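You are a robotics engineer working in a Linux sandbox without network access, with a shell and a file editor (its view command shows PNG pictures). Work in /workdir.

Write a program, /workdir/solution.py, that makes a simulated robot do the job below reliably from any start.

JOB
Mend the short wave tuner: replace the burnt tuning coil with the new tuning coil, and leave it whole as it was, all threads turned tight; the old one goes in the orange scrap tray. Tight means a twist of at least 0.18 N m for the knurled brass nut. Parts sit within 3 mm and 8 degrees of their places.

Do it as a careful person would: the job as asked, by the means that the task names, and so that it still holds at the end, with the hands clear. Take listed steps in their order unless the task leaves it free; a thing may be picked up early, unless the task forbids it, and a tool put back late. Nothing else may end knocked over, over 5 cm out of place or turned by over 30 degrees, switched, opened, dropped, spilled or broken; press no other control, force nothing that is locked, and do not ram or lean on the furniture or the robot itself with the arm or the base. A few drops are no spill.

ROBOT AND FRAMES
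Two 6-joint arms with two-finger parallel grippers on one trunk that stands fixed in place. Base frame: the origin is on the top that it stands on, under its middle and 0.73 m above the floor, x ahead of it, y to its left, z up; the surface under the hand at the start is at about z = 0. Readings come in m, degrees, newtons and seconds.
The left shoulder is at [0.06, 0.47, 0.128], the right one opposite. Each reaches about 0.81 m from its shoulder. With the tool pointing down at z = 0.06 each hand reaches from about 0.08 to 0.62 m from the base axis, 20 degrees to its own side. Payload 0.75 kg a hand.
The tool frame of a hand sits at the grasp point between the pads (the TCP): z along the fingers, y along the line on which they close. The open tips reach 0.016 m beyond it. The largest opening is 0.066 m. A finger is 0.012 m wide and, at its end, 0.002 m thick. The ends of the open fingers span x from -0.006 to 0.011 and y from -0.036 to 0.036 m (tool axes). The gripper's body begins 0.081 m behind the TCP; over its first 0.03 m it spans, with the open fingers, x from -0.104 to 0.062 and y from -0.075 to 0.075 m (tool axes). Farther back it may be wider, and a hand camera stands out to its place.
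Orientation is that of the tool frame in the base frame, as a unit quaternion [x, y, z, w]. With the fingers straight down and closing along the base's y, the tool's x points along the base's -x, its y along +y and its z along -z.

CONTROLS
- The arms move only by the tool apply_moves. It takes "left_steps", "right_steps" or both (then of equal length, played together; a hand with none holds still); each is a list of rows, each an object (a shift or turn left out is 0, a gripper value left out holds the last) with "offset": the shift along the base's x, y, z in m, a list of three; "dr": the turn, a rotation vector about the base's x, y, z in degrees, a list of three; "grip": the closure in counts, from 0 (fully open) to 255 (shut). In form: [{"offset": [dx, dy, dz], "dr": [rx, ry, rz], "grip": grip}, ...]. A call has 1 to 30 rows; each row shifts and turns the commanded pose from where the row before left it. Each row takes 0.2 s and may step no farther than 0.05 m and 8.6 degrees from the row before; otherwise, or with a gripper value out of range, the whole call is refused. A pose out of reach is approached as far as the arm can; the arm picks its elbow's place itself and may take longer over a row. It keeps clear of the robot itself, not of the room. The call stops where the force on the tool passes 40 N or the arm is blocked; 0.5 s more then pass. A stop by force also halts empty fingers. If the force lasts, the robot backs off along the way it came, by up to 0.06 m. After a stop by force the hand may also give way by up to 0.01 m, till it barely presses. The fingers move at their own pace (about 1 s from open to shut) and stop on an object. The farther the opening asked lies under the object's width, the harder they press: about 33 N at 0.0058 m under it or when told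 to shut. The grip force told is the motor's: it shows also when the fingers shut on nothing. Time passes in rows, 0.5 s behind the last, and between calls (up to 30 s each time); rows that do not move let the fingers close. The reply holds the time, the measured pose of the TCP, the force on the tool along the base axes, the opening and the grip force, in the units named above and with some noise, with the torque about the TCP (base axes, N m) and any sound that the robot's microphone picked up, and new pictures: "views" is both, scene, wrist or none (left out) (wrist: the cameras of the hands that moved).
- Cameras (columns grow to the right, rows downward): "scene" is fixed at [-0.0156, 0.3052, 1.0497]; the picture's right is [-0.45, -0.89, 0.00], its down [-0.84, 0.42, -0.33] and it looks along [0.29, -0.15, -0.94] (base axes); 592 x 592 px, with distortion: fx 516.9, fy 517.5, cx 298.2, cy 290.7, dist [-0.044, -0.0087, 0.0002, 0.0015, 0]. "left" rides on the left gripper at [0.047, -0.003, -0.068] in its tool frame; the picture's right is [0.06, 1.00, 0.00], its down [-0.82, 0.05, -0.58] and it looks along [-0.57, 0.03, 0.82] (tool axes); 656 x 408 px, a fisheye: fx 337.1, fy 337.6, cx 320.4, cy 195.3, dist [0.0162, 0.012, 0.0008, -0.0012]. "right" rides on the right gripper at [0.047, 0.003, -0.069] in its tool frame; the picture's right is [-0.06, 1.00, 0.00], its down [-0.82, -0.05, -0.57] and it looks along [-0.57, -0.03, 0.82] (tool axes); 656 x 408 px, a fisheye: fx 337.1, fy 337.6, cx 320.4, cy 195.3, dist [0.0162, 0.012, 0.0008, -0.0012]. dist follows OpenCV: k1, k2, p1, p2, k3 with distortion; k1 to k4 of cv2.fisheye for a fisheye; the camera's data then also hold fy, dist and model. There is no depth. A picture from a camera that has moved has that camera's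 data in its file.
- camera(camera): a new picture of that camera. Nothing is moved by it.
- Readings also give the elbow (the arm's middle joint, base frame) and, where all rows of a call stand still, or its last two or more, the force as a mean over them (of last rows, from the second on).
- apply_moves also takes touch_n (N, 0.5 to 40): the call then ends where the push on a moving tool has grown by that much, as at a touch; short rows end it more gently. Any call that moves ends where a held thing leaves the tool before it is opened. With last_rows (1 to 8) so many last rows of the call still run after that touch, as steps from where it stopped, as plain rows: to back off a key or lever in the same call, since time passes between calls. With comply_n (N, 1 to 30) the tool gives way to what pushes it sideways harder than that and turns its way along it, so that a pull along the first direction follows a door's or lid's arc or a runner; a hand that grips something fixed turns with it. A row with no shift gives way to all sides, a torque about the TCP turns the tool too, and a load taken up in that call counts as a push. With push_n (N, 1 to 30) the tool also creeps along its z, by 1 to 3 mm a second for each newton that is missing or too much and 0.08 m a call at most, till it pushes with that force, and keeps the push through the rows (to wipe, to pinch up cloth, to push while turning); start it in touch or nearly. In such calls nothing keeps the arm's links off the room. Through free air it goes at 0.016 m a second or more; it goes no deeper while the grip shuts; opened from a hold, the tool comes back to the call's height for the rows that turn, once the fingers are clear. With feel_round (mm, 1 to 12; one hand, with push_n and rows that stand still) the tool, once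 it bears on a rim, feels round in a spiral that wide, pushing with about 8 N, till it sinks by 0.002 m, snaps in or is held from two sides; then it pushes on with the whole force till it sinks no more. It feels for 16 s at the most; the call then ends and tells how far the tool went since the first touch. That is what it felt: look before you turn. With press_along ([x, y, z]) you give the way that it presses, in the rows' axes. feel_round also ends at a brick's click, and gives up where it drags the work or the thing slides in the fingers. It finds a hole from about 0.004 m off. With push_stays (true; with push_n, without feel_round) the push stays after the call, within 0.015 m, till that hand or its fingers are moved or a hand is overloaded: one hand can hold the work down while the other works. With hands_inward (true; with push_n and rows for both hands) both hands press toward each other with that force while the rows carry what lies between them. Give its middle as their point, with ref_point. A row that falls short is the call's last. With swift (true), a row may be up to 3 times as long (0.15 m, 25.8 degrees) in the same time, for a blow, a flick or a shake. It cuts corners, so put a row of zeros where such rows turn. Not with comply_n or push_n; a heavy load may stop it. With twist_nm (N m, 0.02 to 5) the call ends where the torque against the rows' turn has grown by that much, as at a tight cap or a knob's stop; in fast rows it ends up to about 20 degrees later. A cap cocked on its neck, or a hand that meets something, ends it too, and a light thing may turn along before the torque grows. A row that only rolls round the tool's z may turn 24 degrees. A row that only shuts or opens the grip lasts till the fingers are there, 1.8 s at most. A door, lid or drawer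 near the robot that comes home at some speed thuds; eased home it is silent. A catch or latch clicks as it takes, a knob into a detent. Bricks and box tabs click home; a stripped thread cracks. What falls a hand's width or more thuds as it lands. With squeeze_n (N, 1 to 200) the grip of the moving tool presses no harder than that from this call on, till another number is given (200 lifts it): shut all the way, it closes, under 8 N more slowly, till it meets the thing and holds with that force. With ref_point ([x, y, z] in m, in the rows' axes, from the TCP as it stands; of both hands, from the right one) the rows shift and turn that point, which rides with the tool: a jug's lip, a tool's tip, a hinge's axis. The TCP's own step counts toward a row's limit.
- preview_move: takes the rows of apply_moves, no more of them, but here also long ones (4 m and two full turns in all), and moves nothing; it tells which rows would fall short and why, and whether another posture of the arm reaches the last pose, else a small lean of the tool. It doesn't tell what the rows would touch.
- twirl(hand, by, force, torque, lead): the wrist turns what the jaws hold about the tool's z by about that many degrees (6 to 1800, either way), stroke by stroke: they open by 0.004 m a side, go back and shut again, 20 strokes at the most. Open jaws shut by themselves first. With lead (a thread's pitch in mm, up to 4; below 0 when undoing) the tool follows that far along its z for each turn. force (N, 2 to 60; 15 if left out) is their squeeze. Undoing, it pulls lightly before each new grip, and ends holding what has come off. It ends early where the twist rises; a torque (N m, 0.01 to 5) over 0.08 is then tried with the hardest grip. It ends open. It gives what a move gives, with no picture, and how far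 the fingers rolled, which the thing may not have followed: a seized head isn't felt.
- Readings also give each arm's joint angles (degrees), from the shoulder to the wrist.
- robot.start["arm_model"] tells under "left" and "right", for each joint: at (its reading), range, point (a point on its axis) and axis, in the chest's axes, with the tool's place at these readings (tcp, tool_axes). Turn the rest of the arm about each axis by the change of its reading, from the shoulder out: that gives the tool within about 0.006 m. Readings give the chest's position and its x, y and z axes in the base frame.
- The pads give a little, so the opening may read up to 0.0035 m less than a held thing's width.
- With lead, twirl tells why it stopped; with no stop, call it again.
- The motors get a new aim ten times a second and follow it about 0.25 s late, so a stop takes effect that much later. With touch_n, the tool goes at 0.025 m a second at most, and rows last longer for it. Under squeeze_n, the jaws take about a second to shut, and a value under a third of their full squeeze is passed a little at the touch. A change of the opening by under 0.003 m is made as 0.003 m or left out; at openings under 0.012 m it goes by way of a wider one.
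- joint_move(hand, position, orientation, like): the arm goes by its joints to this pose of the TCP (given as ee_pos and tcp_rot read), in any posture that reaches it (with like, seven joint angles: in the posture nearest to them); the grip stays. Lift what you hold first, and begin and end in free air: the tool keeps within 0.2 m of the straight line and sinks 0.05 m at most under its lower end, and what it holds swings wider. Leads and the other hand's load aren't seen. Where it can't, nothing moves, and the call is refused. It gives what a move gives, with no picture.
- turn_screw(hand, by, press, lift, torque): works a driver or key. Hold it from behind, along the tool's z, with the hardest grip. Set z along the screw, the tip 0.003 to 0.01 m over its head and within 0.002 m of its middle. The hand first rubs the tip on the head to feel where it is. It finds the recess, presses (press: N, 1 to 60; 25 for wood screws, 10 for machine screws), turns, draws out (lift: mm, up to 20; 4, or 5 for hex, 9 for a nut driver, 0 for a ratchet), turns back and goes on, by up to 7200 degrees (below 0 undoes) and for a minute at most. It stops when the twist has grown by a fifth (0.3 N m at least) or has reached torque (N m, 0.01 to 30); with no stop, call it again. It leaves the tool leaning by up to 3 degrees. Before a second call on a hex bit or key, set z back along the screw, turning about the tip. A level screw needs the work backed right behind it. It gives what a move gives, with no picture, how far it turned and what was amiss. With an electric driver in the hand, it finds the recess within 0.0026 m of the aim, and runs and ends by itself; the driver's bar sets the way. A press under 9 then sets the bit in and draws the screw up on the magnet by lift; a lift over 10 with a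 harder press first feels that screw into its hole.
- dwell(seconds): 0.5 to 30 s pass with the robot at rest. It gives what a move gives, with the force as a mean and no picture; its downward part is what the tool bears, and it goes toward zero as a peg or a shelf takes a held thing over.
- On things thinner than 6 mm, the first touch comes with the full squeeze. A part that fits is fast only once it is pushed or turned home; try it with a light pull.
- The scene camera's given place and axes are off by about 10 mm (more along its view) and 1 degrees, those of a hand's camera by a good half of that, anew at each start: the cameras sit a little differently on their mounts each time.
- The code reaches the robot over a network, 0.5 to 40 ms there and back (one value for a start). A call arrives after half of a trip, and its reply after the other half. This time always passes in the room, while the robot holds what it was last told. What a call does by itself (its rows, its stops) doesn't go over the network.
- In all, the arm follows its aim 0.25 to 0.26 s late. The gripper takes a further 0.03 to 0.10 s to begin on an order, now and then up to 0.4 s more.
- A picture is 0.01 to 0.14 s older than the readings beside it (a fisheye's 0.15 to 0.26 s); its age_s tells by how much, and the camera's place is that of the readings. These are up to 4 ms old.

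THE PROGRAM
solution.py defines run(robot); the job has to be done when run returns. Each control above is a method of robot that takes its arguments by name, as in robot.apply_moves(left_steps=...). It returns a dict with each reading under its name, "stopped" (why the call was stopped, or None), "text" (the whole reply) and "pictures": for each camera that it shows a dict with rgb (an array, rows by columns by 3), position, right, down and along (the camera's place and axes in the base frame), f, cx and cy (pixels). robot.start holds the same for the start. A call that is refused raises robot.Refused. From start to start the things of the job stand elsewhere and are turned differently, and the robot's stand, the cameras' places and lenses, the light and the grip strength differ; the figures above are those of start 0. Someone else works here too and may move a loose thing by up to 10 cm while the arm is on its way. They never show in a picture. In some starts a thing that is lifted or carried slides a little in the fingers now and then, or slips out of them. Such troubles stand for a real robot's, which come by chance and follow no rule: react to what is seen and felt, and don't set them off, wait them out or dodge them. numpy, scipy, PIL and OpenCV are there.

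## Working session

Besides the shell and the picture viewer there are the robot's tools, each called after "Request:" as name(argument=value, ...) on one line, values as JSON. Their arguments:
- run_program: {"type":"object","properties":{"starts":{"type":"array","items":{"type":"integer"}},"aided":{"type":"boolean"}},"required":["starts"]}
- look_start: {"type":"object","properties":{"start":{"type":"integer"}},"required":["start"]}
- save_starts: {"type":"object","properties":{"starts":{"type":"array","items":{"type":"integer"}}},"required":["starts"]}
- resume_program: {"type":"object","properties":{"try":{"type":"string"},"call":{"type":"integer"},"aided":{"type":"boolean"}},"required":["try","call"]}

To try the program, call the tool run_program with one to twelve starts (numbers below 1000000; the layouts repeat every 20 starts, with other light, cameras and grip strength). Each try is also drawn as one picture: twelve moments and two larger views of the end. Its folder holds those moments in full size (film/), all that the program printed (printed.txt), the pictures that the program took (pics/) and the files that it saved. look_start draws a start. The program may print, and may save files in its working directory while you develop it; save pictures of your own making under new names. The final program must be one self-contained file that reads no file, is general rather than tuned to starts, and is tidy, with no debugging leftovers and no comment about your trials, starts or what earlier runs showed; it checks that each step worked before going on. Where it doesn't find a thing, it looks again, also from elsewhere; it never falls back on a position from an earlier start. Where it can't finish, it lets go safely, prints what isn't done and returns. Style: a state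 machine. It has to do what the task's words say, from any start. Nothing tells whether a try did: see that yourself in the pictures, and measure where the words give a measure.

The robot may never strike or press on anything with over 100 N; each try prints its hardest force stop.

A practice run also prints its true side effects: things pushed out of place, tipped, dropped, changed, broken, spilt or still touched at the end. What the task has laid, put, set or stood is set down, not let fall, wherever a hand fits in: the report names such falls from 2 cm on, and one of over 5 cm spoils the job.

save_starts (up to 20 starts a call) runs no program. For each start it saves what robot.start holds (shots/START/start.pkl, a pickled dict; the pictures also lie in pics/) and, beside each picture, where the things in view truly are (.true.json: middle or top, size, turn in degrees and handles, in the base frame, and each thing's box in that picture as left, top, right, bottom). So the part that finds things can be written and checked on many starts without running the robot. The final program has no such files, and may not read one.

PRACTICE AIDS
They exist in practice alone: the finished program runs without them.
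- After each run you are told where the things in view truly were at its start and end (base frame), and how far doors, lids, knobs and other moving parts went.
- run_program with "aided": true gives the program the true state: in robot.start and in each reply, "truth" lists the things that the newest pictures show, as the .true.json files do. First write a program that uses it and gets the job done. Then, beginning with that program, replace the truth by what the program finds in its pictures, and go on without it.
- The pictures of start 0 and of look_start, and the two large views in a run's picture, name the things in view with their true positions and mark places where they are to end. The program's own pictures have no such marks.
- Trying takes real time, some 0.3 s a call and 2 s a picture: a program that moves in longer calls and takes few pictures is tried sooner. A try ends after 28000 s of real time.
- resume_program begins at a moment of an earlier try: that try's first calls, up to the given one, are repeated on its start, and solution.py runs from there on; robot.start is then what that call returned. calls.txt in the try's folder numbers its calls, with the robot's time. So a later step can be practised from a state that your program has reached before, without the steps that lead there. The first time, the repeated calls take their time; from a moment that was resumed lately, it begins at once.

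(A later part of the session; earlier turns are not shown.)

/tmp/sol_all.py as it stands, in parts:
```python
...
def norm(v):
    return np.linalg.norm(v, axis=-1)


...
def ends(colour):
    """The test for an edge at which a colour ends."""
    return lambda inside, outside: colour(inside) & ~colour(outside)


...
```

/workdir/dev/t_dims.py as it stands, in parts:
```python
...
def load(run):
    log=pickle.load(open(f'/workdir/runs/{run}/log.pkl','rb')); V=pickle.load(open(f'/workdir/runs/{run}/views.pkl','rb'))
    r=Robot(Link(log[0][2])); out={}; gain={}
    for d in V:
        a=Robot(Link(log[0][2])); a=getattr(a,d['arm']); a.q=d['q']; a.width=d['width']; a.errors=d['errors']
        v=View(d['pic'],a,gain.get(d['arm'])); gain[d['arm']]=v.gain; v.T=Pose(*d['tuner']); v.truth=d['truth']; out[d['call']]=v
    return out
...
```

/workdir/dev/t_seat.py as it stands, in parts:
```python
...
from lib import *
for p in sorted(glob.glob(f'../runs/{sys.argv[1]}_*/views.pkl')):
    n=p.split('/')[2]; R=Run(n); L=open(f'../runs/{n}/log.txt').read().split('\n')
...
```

Request:
run_program(starts=[1000,1001,1002,1003,1004,1005,1006,1007,1008,1009], aided=false)

```text
start 1000: the program ran to its end; ended at 981 s after 841 calls; force stops 0; side effects: none; picture: runs/039_start1000/film.png
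truly, at the start (base frame, m): screening can middle [0.345, 0.06, 0.092], turned -90.0 degrees; new tuning coil middle [0.284, 0.272, 0.026], turned -174.0 degrees; knurled brass nut middle [0.345, 0.06, 0.134], turned -90.0 degrees; orange scrap tray top [0.345, -0.18, 0.014], turned -90.0 degrees; tuner case middle [0.345, 0.1, 0.076], turned -90.0 degrees; orange scrap tray middle [0.345, -0.18, 0.025], turned -90.0 degrees; tuner repair board middle [0.365, 0.1, 0.01], turned -90.0 degrees; tuner leaflet middle [0.645, 0.328, 0.133], turned -90.0 degrees; blue antistatic t-shirt middle [0.635, -0.018, 0.049], its own corners (two of the hem, then the upper outer ends) [[0.543, -0.026, 0.01], [0.645, 0.002, 0.007], [0.554, -0.146, 0.017], [0.567, 0.042, 0.006]], the middle of its top edge [0.743, -0.049, 0.01], 12% lying open; washing basket middle [0.643, -0.04, 0.06], turned -90.0 degrees; yellow measuring lead middle [0.462, -0.372, 0.002]
truly, at the end (base frame, m): screening can middle [0.344, 0.06, 0.092], turned -94.0 degrees; knurled brass nut middle [0.344, 0.059, 0.134], turned -58.0 degrees; burnt tuning coil middle [0.341, -0.181, 0.03], turned -180.0 degrees; orange scrap tray top [0.345, -0.18, 0.014], turned -90.0 degrees; blue measuring lead middle [0.461, -0.425, 0.002]; yellow measuring lead middle [0.462, -0.372, 0.002]; orange scrap tray middle [0.345, -0.18, 0.025], turned -90.0 degrees; black measuring lead middle [0.461, 0.572, 0.002]; tuner case middle [0.344, 0.099, 0.076], turned -90.0 degrees; red measuring lead middle [0.461, 0.625, 0.002]; blue test plug middle [0.592, -0.411, 0.007], turned -90.0 degrees; yellow test plug middle [0.592, -0.386, 0.007], turned -90.0 degrees; blue test plug middle [0.592, -0.439, 0.007], turned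 -90.0 degrees; yellow test plug middle [0.592, -0.358, 0.007], turned -90.0 degrees; tuner repair board middle [0.365, 0.099, 0.01], turned -90.0 degrees; tuner leaflet middle [0.645, 0.328, 0.133], turned -90.0 degrees
After 6.1 turns the nut took 0.30 N m, and 0.32 in a new grip.
The tuner is mended.

start 1001: the program ran to its end; ended at 928 s after 804 calls; force stops 0; side effects: none; picture: runs/039_start1001/film.png
truly, at the start (base frame, m): screening can middle [0.345, 0.06, 0.092], turned -90.0 degrees; new tuning coil middle [0.339, 0.415, 0.026], turned -175.0 degrees; knurled brass nut middle [0.345, 0.06, 0.134], turned -90.0 degrees; orange scrap tray top [0.345, -0.18, 0.014], turned -90.0 degrees; tuner case middle [0.345, 0.1, 0.076], turned -90.0 degrees; orange scrap tray middle [0.345, -0.18, 0.025], turned -90.0 degrees; tuner repair board middle [0.365, 0.1, 0.01], turned -90.0 degrees; blue antistatic t-shirt middle [0.635, -0.018, 0.049], its own corners (two of the hem, then the upper outer ends) [[0.543, -0.026, 0.01], [0.645, 0.002, 0.007], [0.554, -0.146, 0.017], [0.567, 0.042, 0.006]], the middle of its top edge [0.743, -0.049, 0.01], 12% lying open; washing basket middle [0.643, -0.04, 0.06], turned -90.0 degrees; tuner leaflet middle [0.645, 0.328, 0.133], turned -90.0 degrees
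truly, at the end (base frame, m): screening can middle [0.345, 0.059, 0.092], turned -93.0 degrees; knurled brass nut middle [0.345, 0.059, 0.134], turned -105.0 degrees; burnt tuning coil middle [0.344, -0.181, 0.03], turned -180.0 degrees; orange scrap tray top [0.345, -0.181, 0.014], turned -90.0 degrees; blue measuring lead middle [0.461, -0.425, 0.002]; yellow measuring lead middle [0.462, -0.372, 0.002]; orange scrap tray middle [0.345, -0.181, 0.025], turned -90.0 degrees; black measuring lead middle [0.461, 0.572, 0.002]; tuner case middle [0.345, 0.099, 0.076], turned -90.0 degrees; red measuring lead middle [0.461, 0.625, 0.002]; tuner repair board middle [0.365, 0.099, 0.01], turned -90.0 degrees; blue test plug middle [0.592, -0.411, 0.007], turned -90.0 degrees; yellow test plug middle [0.592, -0.386, 0.007], turned -90.0 degrees; blue test plug middle [0.592, -0.439, 0.007], turned -90.0 degrees; yellow test plug middle [0.592, -0.358, 0.007], turned -90.0 degrees; tuner leaflet middle [0.645, 0.328, 0.133], turned -90.0 degrees
After 6.1 turns the nut took 0.33 N m, and 0.36 in a new grip.
The tuner is mended.

start 1002: the program ran to its end; ended at 1138 s after 937 calls; force stops 0; side effects: none; picture: runs/039_start1002/film.png
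truly, at the start (base frame, m): screening can middle [0.345, -0.04, 0.092], turned -90.0 degrees; new tuning coil middle [0.265, 0.208, 0.026], turned 176.0 degrees; knurled brass nut middle [0.345, -0.04, 0.134], turned -90.0 degrees; orange scrap tray top [0.345, -0.28, 0.014], turned -90.0 degrees; orange scrap tray middle [0.345, -0.28, 0.025], turned -90.0 degrees; tuner case middle [0.345, 0.0, 0.076], turned -90.0 degrees; tuner repair board middle [0.365, 0.0, 0.01], turned -90.0 degrees; blue antistatic t-shirt middle [0.635, -0.118, 0.049], its own corners (two of the hem, then the upper outer ends) [[0.543, -0.126, 0.01], [0.645, -0.098, 0.007], [0.554, -0.246, 0.017], [0.567, -0.058, 0.006]], the middle of its top edge [0.743, -0.149, 0.01], 12% lying open; washing basket middle [0.643, -0.14, 0.06], turned -90.0 degrees; yellow measuring lead middle [0.462, -0.472, 0.002]
truly, at the end (base frame, m): screening can middle [0.345, -0.041, 0.092], turned -84.0 degrees; new tuning coil middle [0.344, -0.041, 0.088], turned 89.0 degrees; knurled brass nut middle [0.344, -0.041, 0.134], turned -119.0 degrees; burnt tuning coil middle [0.338, -0.28, 0.03], turned 0.0 degrees; orange scrap tray top [0.345, -0.281, 0.014], turned -90.0 degrees; orange scrap tray middle [0.345, -0.281, 0.025], turned -90.0 degrees; black measuring lead middle [0.461, 0.472, 0.002]; yellow measuring lead middle [0.462, -0.472, 0.002]; red measuring lead middle [0.461, 0.525, 0.002]; blue measuring lead middle [0.461, -0.525, 0.002]; yellow test plug middle [0.592, -0.458, 0.007], turned -90.0 degrees; black test plug middle [0.592, 0.458, 0.007], turned -90.0 degrees; yellow test plug middle [0.592, -0.486, 0.007], turned -90.0 degrees; black test plug middle [0.592, 0.486,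 0.007], turned -90.0 degrees; blue test plug middle [0.592, -0.511, 0.007], turned -90.0 degrees; red test plug middle [0.592, 0.511, 0.007], turned -90.0 degrees
Trouble in taking off the nut: the nut has left the fingers
Trouble in taking off the nut: the right hand cannot put the nut down as it holds it
Trouble in taking off the can: the can has left the fingers
After 6.1 turns the nut took 0.31 N m, and 0.32 in a new grip.
The tuner is mended.

start 1003: the program ran to its end; ended at 1062 s after 910 calls; force stops 0; side effects: none; picture: runs/039_start1003/film.png
truly, at the start (base frame, m): screening can middle [0.345, -0.04, 0.092], turned -90.0 degrees; new tuning coil middle [0.256, 0.197, 0.026], turned -177.0 degrees; knurled brass nut middle [0.345, -0.04, 0.134], turned -90.0 degrees; orange scrap tray top [0.345, -0.28, 0.014], turned -90.0 degrees; tuner case middle [0.345, 0.0, 0.076], turned -90.0 degrees; tuner repair board middle [0.365, 0.0, 0.01], turned -90.0 degrees; orange scrap tray middle [0.345, -0.28, 0.025], turned -90.0 degrees; blue antistatic t-shirt middle [0.635, -0.118, 0.049], its own corners (two of the hem, then the upper outer ends) [[0.543, -0.126, 0.01], [0.645, -0.098, 0.007], [0.554, -0.246, 0.017], [0.567, -0.058, 0.006]], the middle of its top edge [0.743, -0.149, 0.01], 12% lying open; washing basket middle [0.643, -0.14, 0.06], turned -90.0 degrees; tuner leaflet middle [0.645, 0.228, 0.133], turned -90.0 degrees
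truly, at the end (base frame, m): screening can middle [0.344, -0.041, 0.092], turned -90.0 degrees; new tuning coil middle [0.344, -0.041, 0.088], turned 89.0 degrees; knurled brass nut middle [0.344, -0.041, 0.134], turned -124.0 degrees; burnt tuning coil middle [0.347, -0.283, 0.03], turned -180.0 degrees; orange scrap tray top [0.344, -0.281, 0.014], turned -90.0 degrees; orange scrap tray middle [0.344, -0.281, 0.025], turned -90.0 degrees; black measuring lead middle [0.461, 0.472, 0.002]; yellow measuring lead middle [0.462, -0.472, 0.002]; red measuring lead middle [0.461, 0.525, 0.002]; blue measuring lead middle [0.461, -0.525, 0.002]; black test plug middle [0.592, 0.486, 0.007], turned -90.0 degrees; yellow test plug middle [0.592, -0.458, 0.007], turned -90.0 degrees; yellow test plug middle [0.592, -0.486, 0.007], turned -90.0 degrees; red test plug middle [0.592, 0.511, 0.007], turned -90.0 degrees; blue test plug middle [0.592, -0.511, 0.007], turned -90.0 degrees; red test plug middle [0.592, 0.539, 0.007], turned -90.0 degrees
After 6.2 turns the nut took 0.32 N m, and 0.29 in a new grip.
The tuner is mended.

start 1004: the program ran to its end; ended at 1093 s after 954 calls; force stops 0; side effects: none; picture: runs/039_start1004/film.png
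truly, at the start (base frame, m): screening can middle [0.345, 0.06, 0.092], turned -90.0 degrees; new tuning coil middle [0.27, 0.275, 0.026], turned 177.0 degrees; knurled brass nut middle [0.345, 0.06, 0.134], turned -90.0 degrees; orange scrap tray top [0.345, -0.18, 0.014], turned -90.0 degrees; tuner case middle [0.345, 0.1, 0.076], turned -90.0 degrees; orange scrap tray middle [0.345, -0.18, 0.025], turned -90.0 degrees; tuner repair board middle [0.365, 0.1, 0.01], turned -90.0 degrees; tuner leaflet middle [0.645, 0.328, 0.133], turned -90.0 degrees; blue antistatic t-shirt middle [0.635, -0.018, 0.049], its own corners (two of the hem, then the upper outer ends) [[0.543, -0.026, 0.01], [0.645, 0.002, 0.007], [0.554, -0.146, 0.017], [0.567, 0.042, 0.006]], the middle of its top edge [0.743, -0.049, 0.01], 12% lying open; black measuring lead middle [0.461, 0.572, 0.002]; washing basket middle [0.643, -0.04, 0.06], turned -90.0 degrees
truly, at the end (base frame, m): screening can middle [0.343, 0.061, 0.092], turned -92.0 degrees; knurled brass nut middle [0.344, 0.06, 0.134], turned -83.0 degrees; burnt tuning coil middle [0.34, -0.181, 0.03], turned 180.0 degrees; orange scrap tray top [0.345, -0.18, 0.014], turned -90.0 degrees; blue measuring lead middle [0.461, -0.425, 0.002]; yellow measuring lead middle [0.462, -0.372, 0.002]; orange scrap tray middle [0.345, -0.18, 0.025], turned -90.0 degrees; black measuring lead middle [0.461, 0.572, 0.002]; tuner case middle [0.344, 0.1, 0.076], turned -90.0 degrees; red measuring lead middle [0.461, 0.625, 0.002]; tuner repair board middle [0.365, 0.1, 0.01], turned -90.0 degrees; blue test plug middle [0.592, -0.411, 0.007], turned -90.0 degrees; yellow test plug middle [0.592, -0.386, 0.007], turned -90.0 degrees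; blue test plug middle [0.592, -0.439, 0.007], turned -90.0 degrees; yellow test plug middle [0.592, -0.358, 0.007], turned -90.0 degrees; tuner leaflet middle [0.645, 0.328, 0.133], turned -90.0 degrees
Trouble in putting the new coil on the rod: the new coil is not where it was
After 6.2 turns the nut took 0.33 N m, and 0.39 in a new grip.
The tuner is mended.

start 1005: the program ran to its end; ended at 909 s after 794 calls; force stops 0; side effects: none; picture: runs/039_start1005/film.png
truly, at the start (base frame, m): screening can middle [0.345, -0.09, 0.092], turned -90.0 degrees; new tuning coil middle [0.346, 0.277, 0.026], turned -175.0 degrees; knurled brass nut middle [0.345, -0.09, 0.134], turned -90.0 degrees; orange scrap tray top [0.345, -0.33, 0.014], turned -90.0 degrees; orange scrap tray middle [0.345, -0.33, 0.025], turned -90.0 degrees; tuner case middle [0.345, -0.05, 0.076], turned -90.0 degrees; tuner repair board middle [0.365, -0.05, 0.01], turned -90.0 degrees; blue antistatic t-shirt middle [0.635, -0.168, 0.049], its own corners (two of the hem, then the upper outer ends) [[0.543, -0.176, 0.01], [0.645, -0.148, 0.007], [0.554, -0.296, 0.017], [0.567, -0.108, 0.006]], the middle of its top edge [0.743, -0.199, 0.01], 12% lying open; washing basket middle [0.643, -0.19, 0.06], turned -90.0 degrees; yellow measuring lead middle [0.462, -0.522, 0.002]; tuner leaflet middle [0.645, 0.178, 0.133], turned -90.0 degrees; blue measuring lead middle [0.461, -0.575, 0.002]; yellow test plug middle [0.592, -0.508, 0.007], turned -90.0 degrees
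truly, at the end (base frame, m): screening can middle [0.345, -0.091, 0.092], turned -90.0 degrees; new tuning coil middle [0.345, -0.091, 0.088], turned 91.0 degrees; knurled brass nut middle [0.345, -0.091, 0.134], turned -104.0 degrees; burnt tuning coil middle [0.346, -0.334, 0.03], turned 0.0 degrees; orange scrap tray top [0.345, -0.331, 0.014], turned -90.0 degrees; orange scrap tray middle [0.345, -0.331, 0.025], turned -90.0 degrees; black measuring lead middle [0.461, 0.422, 0.002]; red measuring lead middle [0.461, 0.475, 0.002]; yellow measuring lead middle [0.462, -0.522, 0.002]; blue measuring lead middle [0.461, -0.575, 0.002]; black test plug middle [0.592, 0.436, 0.007], turned -90.0 degrees; red test plug middle [0.592, 0.461, 0.007], turned -90.0 degrees; red test plug middle [0.592, 0.489, 0.007], turned -90.0 degrees; yellow test plug middle [0.592, -0.508, 0.007], turned -90.0 degrees; yellow test plug middle [0.592, -0.536, 0.007], turned -90.0 degrees; tuner case middle [0.345, -0.051, 0.076], turned -90.0 degrees
After 6.1 turns the nut took 0.30 N m, and 0.30 in a new grip.
The tuner is mended.

start 1006: the program ran to its end; ended at 985 s after 860 calls; force stops 0; side effects: none; picture: runs/039_start1006/film.png
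truly, at the start (base frame, m): screening can middle [0.345, -0.04, 0.092], turned -90.0 degrees; new tuning coil middle [0.384, 0.223, 0.026], turned 7.0 degrees; knurled brass nut middle [0.345, -0.04, 0.134], turned -90.0 degrees; orange scrap tray top [0.345, -0.28, 0.014], turned -90.0 degrees; tuner case middle [0.345, 0.0, 0.076], turned -90.0 degrees; orange scrap tray middle [0.345, -0.28, 0.025], turned -90.0 degrees; tuner repair board middle [0.365, 0.0, 0.01], turned -90.0 degrees; blue antistatic t-shirt middle [0.635, -0.118, 0.049], its own corners (two of the hem, then the upper outer ends) [[0.543, -0.126, 0.01], [0.645, -0.098, 0.007], [0.554, -0.246, 0.017], [0.567, -0.058, 0.006]], the middle of its top edge [0.743, -0.149, 0.01], 12% lying open; washing basket middle [0.643, -0.14, 0.06], turned -90.0 degrees; tuner leaflet middle [0.645, 0.228, 0.133], turned -90.0 degrees; yellow measuring lead middle [0.462, -0.472, 0.002]
truly, at the end (base frame, m): screening can middle [0.345, -0.04, 0.092], turned -91.0 degrees; new tuning coil middle [0.345, -0.041, 0.088], turned 90.0 degrees; knurled brass nut middle [0.345, -0.041, 0.134], turned -151.0 degrees; burnt tuning coil middle [0.34, -0.282, 0.03], turned 0.0 degrees; orange scrap tray top [0.345, -0.281, 0.014], turned -90.0 degrees; orange scrap tray middle [0.345, -0.281, 0.025], turned -90.0 degrees; yellow measuring lead middle [0.462, -0.472, 0.002]; black measuring lead middle [0.461, 0.472, 0.002]; blue measuring lead middle [0.461, -0.525, 0.002]; red measuring lead middle [0.461, 0.525, 0.002]; yellow test plug middle [0.592, -0.458, 0.007], turned -90.0 degrees; black test plug middle [0.592, 0.458, 0.007], turned -90.0 degrees; yellow test plug middle [0.592, -0.486, 0.007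], turned -90.0 degrees; black test plug middle [0.592, 0.486, 0.007], turned -90.0 degrees; blue test plug middle [0.592, -0.511, 0.007], turned -90.0 degrees; red test plug middle [0.592, 0.511, 0.007], turned -90.0 degrees
After 6.1 turns the nut took 0.33 N m, and 0.36 in a new grip.
The tuner is mended.

start 1007: the program ran to its end; ended at 1034 s after 888 calls; force stops 0; side effects: none; picture: runs/039_start1007/film.png
truly, at the start (base frame, m): screening can middle [0.345, 0.01, 0.092], turned -90.0 degrees; new tuning coil middle [0.346, 0.378, 0.026], turned 179.0 degrees; knurled brass nut middle [0.345, 0.01, 0.134], turned -90.0 degrees; orange scrap tray top [0.345, -0.23, 0.014], turned -90.0 degrees; tuner case middle [0.345, 0.05, 0.076], turned -90.0 degrees; tuner repair board middle [0.365, 0.05, 0.01], turned -90.0 degrees; orange scrap tray middle [0.345, -0.23, 0.025], turned -90.0 degrees; tuner leaflet middle [0.645, 0.278, 0.133], turned -90.0 degrees; blue antistatic t-shirt middle [0.635, -0.067, 0.049], its own corners (two of the hem, then the upper outer ends) [[0.543, -0.076, 0.01], [0.645, -0.048, 0.007], [0.554, -0.196, 0.017], [0.567, -0.008, 0.006]], the middle of its top edge [0.743, -0.099, 0.01], 12% lying open
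truly, at the end (base frame, m): screening can middle [0.343, 0.01, 0.092], turned -85.0 degrees; knurled brass nut middle [0.343, 0.01, 0.134], turned -126.0 degrees; burnt tuning coil middle [0.346, -0.229, 0.03], turned 0.0 degrees; orange scrap tray top [0.345, -0.23, 0.014], turned -90.0 degrees; orange scrap tray middle [0.345, -0.23, 0.025], turned -90.0 degrees; yellow measuring lead middle [0.462, -0.422, 0.002]; blue measuring lead middle [0.461, -0.475, 0.002]; black measuring lead middle [0.461, 0.522, 0.002]; red measuring lead middle [0.461, 0.575, 0.002]; yellow test plug middle [0.592, -0.408, 0.007], turned -90.0 degrees; yellow test plug middle [0.592, -0.436, 0.007], turned -90.0 degrees; blue test plug middle [0.592, -0.461, 0.007], turned -90.0 degrees; black test plug middle [0.592, 0.508, 0.007], turned -90.0 degrees; blue test plug middle [0.592, -0.489, 0.007], turned -90.0 degrees; tuner case middle [0.344, 0.05, 0.076], turned -91.0 degrees; black test plug middle [0.592, 0.536, 0.007], turned -90.0 degrees
Trouble in taking off the can: the can has left the fingers
After 6.1 turns the nut took 0.30 N m, and 0.37 in a new grip.
The tuner is mended.

start 1008: the program ran to its end; ended at 969 s after 844 calls; force stops 0; side effects: none; picture: runs/039_start1008/film.png
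truly, at the start (base frame, m): screening can middle [0.345, 0.06, 0.092], turned -90.0 degrees; new tuning coil middle [0.306, 0.268, 0.026], turned 177.0 degrees; knurled brass nut middle [0.345, 0.06, 0.134], turned -90.0 degrees; orange scrap tray top [0.345, -0.18, 0.014], turned -90.0 degrees; tuner case middle [0.345, 0.1, 0.076], turned -90.0 degrees; orange scrap tray middle [0.345, -0.18, 0.025], turned -90.0 degrees; tuner repair board middle [0.365, 0.1, 0.01], turned -90.0 degrees; blue antistatic t-shirt middle [0.635, -0.018, 0.049], its own corners (two of the hem, then the upper outer ends) [[0.543, -0.026, 0.01], [0.645, 0.002, 0.007], [0.554, -0.146, 0.017], [0.567, 0.042, 0.006]], the middle of its top edge [0.743, -0.049, 0.01], 12% lying open; washing basket middle [0.643, -0.04, 0.06], turned -90.0 degrees; tuner leaflet middle [0.645, 0.328, 0.133], turned -90.0 degrees
truly, at the end (base frame, m): screening can middle [0.343, 0.059, 0.092], turned -90.0 degrees; knurled brass nut middle [0.344, 0.059, 0.134], turned -50.0 degrees; burnt tuning coil middle [0.346, -0.198, 0.03], turned 179.0 degrees; orange scrap tray top [0.345, -0.18, 0.014], turned -90.0 degrees; blue measuring lead middle [0.461, -0.425, 0.002]; yellow measuring lead middle [0.462, -0.372, 0.002]; orange scrap tray middle [0.345, -0.18, 0.025], turned -90.0 degrees; black measuring lead middle [0.461, 0.572, 0.002]; tuner case middle [0.344, 0.099, 0.076], turned -90.0 degrees; red measuring lead middle [0.461, 0.625, 0.002]; yellow test plug middle [0.592, -0.386, 0.007], turned -90.0 degrees; blue test plug middle [0.592, -0.411, 0.007], turned -90.0 degrees; yellow test plug middle [0.592, -0.358, 0.007], turned -90.0 degrees; blue test plug middle [0.592, -0.439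, 0.007], turned -90.0 degrees; tuner repair board middle [0.365, 0.1, 0.01], turned -90.0 degrees; tuner leaflet middle [0.645, 0.328, 0.133], turned -90.0 degrees
Trouble in putting the nut on the rod: the nut is not where it was
After 6.2 turns the nut took 0.31 N m, and 0.36 in a new grip.
The tuner is mended.

start 1009: the program ran to its end; ended at 1025 s after 899 calls; force stops 0; side effects: none; picture: runs/039_start1009/film.png
truly, at the start (base frame, m): screening can middle [0.345, -0.04, 0.092], turned -90.0 degrees; new tuning coil middle [0.389, 0.214, 0.026], turned 176.0 degrees; knurled brass nut middle [0.345, -0.04, 0.134], turned -90.0 degrees; orange scrap tray top [0.345, -0.28, 0.014], turned -90.0 degrees; orange scrap tray middle [0.345, -0.28, 0.025], turned -90.0 degrees; tuner case middle [0.345, 0.0, 0.076], turned -90.0 degrees; tuner repair board middle [0.365, 0.0, 0.01], turned -90.0 degrees; blue antistatic t-shirt middle [0.635, -0.118, 0.049], its own corners (two of the hem, then the upper outer ends) [[0.543, -0.126, 0.01], [0.645, -0.098, 0.007], [0.554, -0.246, 0.017], [0.567, -0.058, 0.006]], the middle of its top edge [0.743, -0.149, 0.01], 12% lying open; washing basket middle [0.643, -0.14, 0.06], turned -90.0 degrees; yellow measuring lead middle [0.462, -0.472, 0.002]
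truly, at the end (base frame, m): screening can middle [0.343, -0.042, 0.092], turned -85.0 degrees; new tuning coil middle [0.343, -0.042, 0.088], turned 88.0 degrees; knurled brass nut middle [0.343, -0.042, 0.134], turned -119.0 degrees; burnt tuning coil middle [0.347, -0.283, 0.03], turned -179.0 degrees; orange scrap tray top [0.345, -0.281, 0.014], turned -90.0 degrees; orange scrap tray middle [0.345, -0.281, 0.025], turned -90.0 degrees; yellow measuring lead middle [0.462, -0.472, 0.002]; black measuring lead middle [0.461, 0.472, 0.002]; blue measuring lead middle [0.461, -0.525, 0.002]; red measuring lead middle [0.461, 0.525, 0.002]; yellow test plug middle [0.592, -0.458, 0.007], turned -90.0 degrees; black test plug middle [0.592, 0.458, 0.007], turned -90.0 degrees; yellow test plug middle [0.592, -0.486, 0.007], turned -90.0 degrees; black test plug middle [0.592, 0.486, 0.007], turned -90.0 degrees; blue test plug middle [0.592, -0.511, 0.007], turned -90.0 degrees; red test plug middle [0.592, 0.511, 0.007], turned -90.0 degrees
After 6.2 turns the nut took 0.34 N m, and 0.32 in a new grip.
The tuner is mended.
```

View /workdir/runs/039_start1002/film.png

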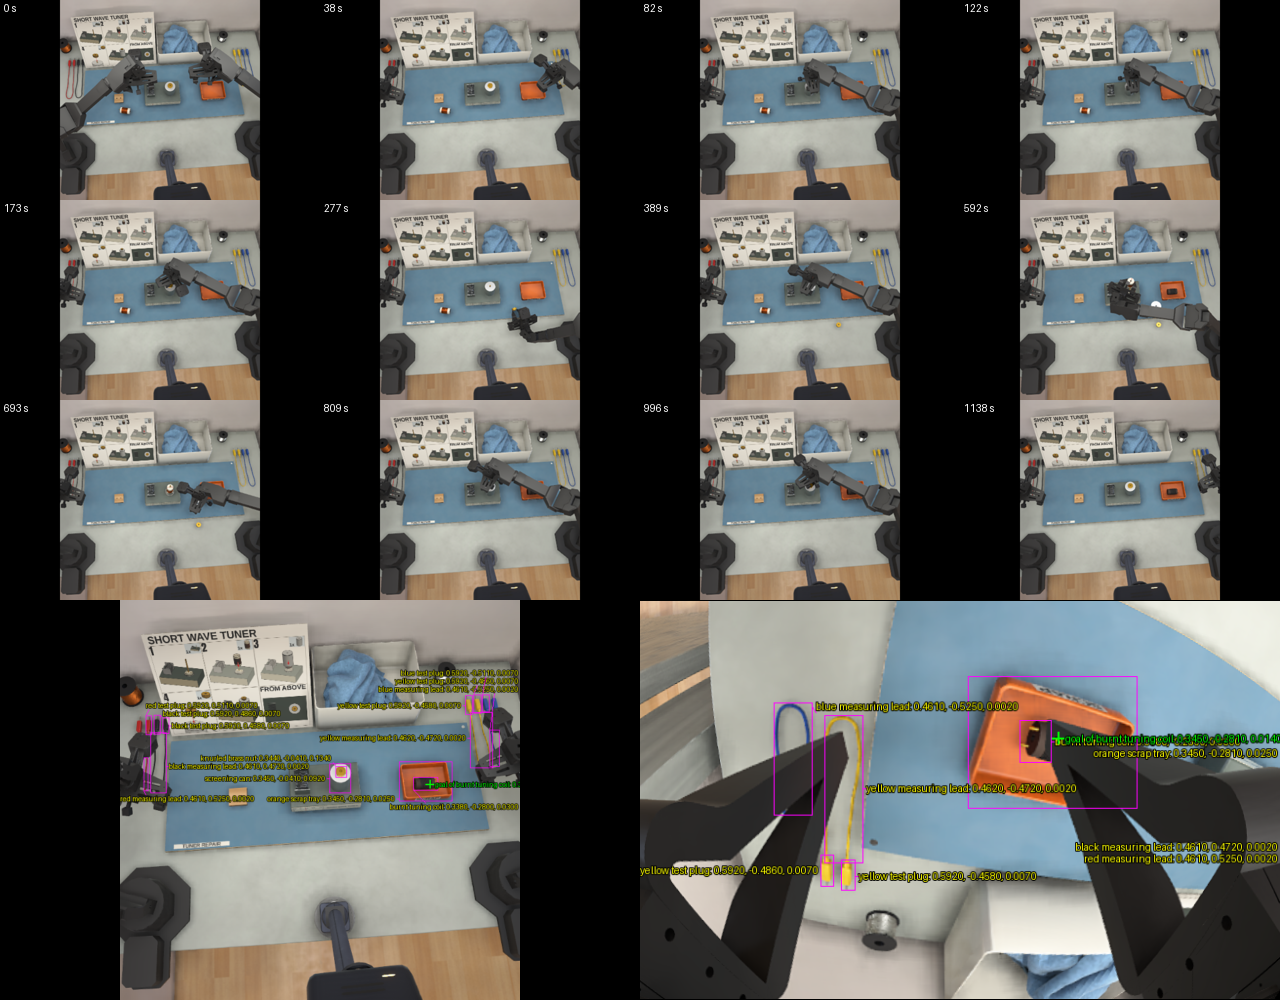

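View /workdir/runs/039_start1008/film.png

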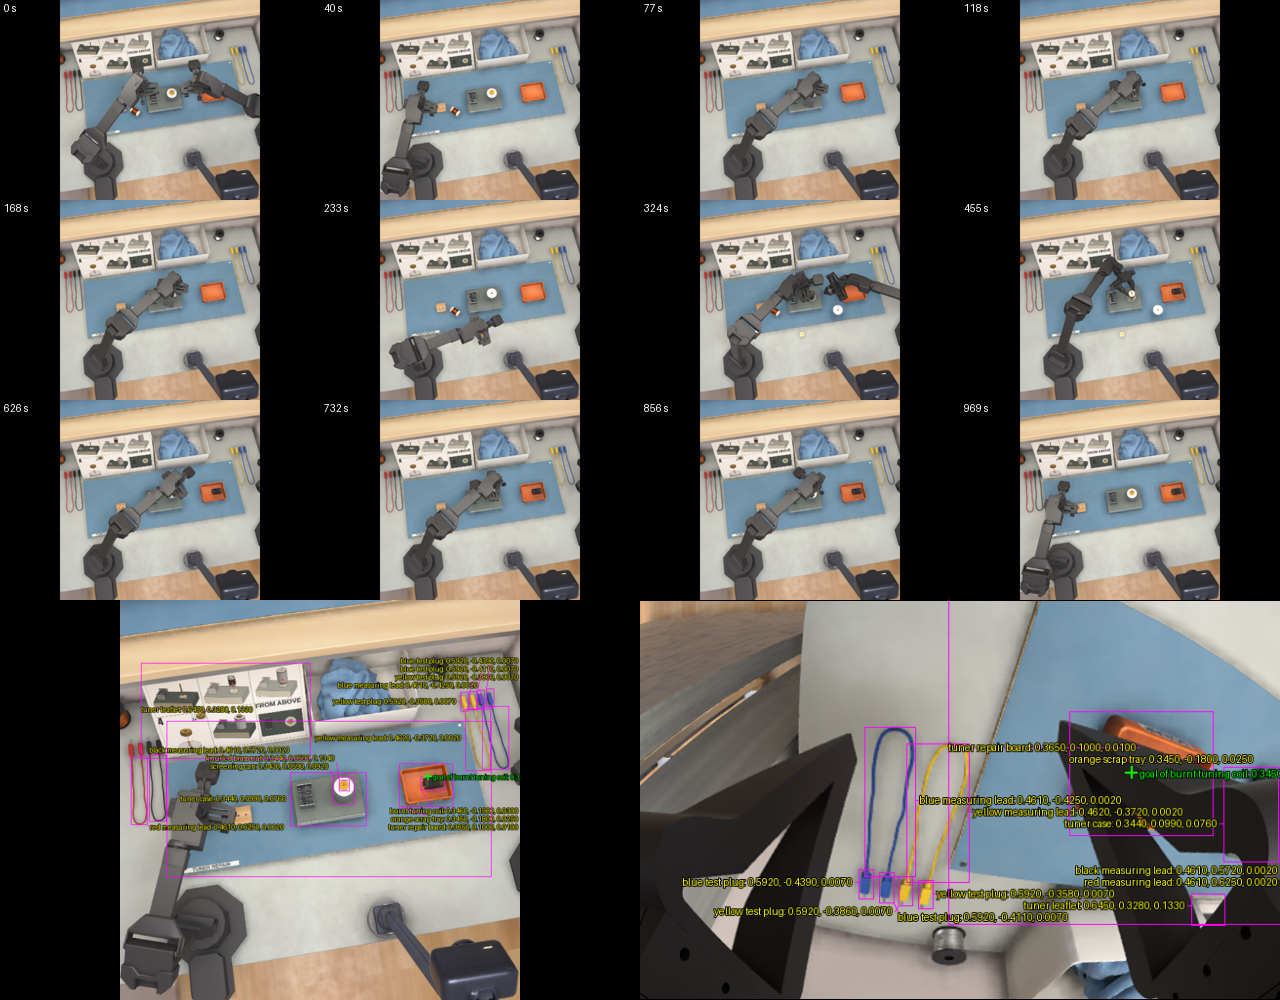

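```bash
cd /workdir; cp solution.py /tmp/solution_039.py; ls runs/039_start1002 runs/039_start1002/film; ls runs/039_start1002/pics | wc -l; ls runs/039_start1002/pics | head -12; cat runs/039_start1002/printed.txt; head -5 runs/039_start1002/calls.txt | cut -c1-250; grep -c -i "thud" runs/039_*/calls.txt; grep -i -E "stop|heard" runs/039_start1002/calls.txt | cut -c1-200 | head
```

```text
runs/039_start1002:
calls.txt
film
film.png
pics
printed.txt
solution.py

runs/039_start1002/film:
00_0s.png
01_38s.png
02_82s.png
03_122s.png
04_173s.png
05_277s.png
06_389s.png
07_592s.png
08_693s.png
09_809s.png
10_996s.png
11_1138s.png
178
000_left.json
000_left.png
000_right.json
000_right.png
000_scene.json
000_scene.png
001_left.json
001_left.png
002_right.json
002_right.png
007_left.json
007_left.png
Trouble in taking off the nut: the nut has left the fingers
Trouble in taking off the nut: the right hand cannot put the nut down as it holds it
Trouble in taking off the can: the can has left the fingers
After 6.1 turns the nut took 0.31 N m, and 0.32 in a new grip.
The tuner is mended.
1 0.1 s camera
2 1.3 s camera
3 5.1 s apply_moves
4 7.8 s apply_moves
5 8.9 s dwell
runs/039_start1000/calls.txt:0
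runs/039_start1001/calls.txt:0
runs/039_start1002/calls.txt:0
runs/039_start1003/calls.txt:0
runs/039_start1004/calls.txt:0
runs/039_start1005/calls.txt:0
runs/039_start1006/calls.txt:0
runs/039_start1007/calls.txt:0
runs/039_start1008/calls.txt:0
runs/039_start1009/calls.txt:0
```

```bash
cd /workdir; cat > dev/t_ends.py <<'EOF'
"""montage: end view of each try, and the last hand picture that shows the new coil on the rod uncovered"""
import glob,sys,json,cv2,numpy as np
tiles=[]
for d in sorted(glob.glob(f'runs/{sys.argv[1]}_*')):
    end=cv2.imread(sorted(glob.glob(d+'/film/*.png'))[-1]); H,W=end.shape[:2]
    end=cv2.resize(end[int(H*.25):int(H*.68),int(W*.1):int(W*.96)],(320,160),interpolation=cv2.INTER_AREA)
    best=None
    txt=d
    for p in sorted(glob.glob(d+'/pics/*_[lr]*.png'),key=lambda p:int(p.split('/')[-1].split('_')[0])):
        j=json.load(open(p[:-4]+'.json')); im=cv2.imread(p)
        lay=int(d.split('start')[1])%20
        y={0:.1,1:.1,4:.1,8:.1,14:.1,16:.1,18:.1,7:.05,12:.05,5:-.05,15:-.05,17:-.05,19:-.05}.get(lay,0)-.04
        v=np.array([.345,y,.095])-j['position']; c=np.array([v@j['right'],v@j['down'],v@j['along']])
        r=np.hypot(*c[:2]); th=np.arctan2(r,c[2]); u=np.array([j['cx'],j['cy']])+j['f']*th*c[:2]/r
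        h=int(j['f']*.05/np.linalg.norm(v)); x0,y0=int(u[0]),int(u[1])
        if x0-h<0 or y0-h<0 or x0+h>im.shape[1] or y0+h>im.shape[0]: continue
        t=cv2.resize(im[y0-h:y0+h,x0-h:x0+h],(160,160),interpolation=cv2.INTER_CUBIC); f=t[40:120,40:120].astype(float)
        if ((f[...,2]>1.6*f[...,0]+10)&(f[...,2]>1.45*f[...,1])&(f[...,2]>60)).mean()>.05: best=t
    t=np.hstack([end,best if best is not None else np.zeros((160,160,3),np.uint8)])
    cv2.putText(t,d.split('start')[1],(3,155),0,.5,(0,0,255),1,cv2.LINE_AA); tiles.append(t)
while len(tiles)%2: tiles.append(0*tiles[0])
cv2.imwrite('/tmp/ends.png',np.vstack([np.hstack(tiles[i:i+2]) for i in range(0,len(tiles),2)]))
EOF
python3 dev/t_ends.py 039
```

```text
(no output)
```

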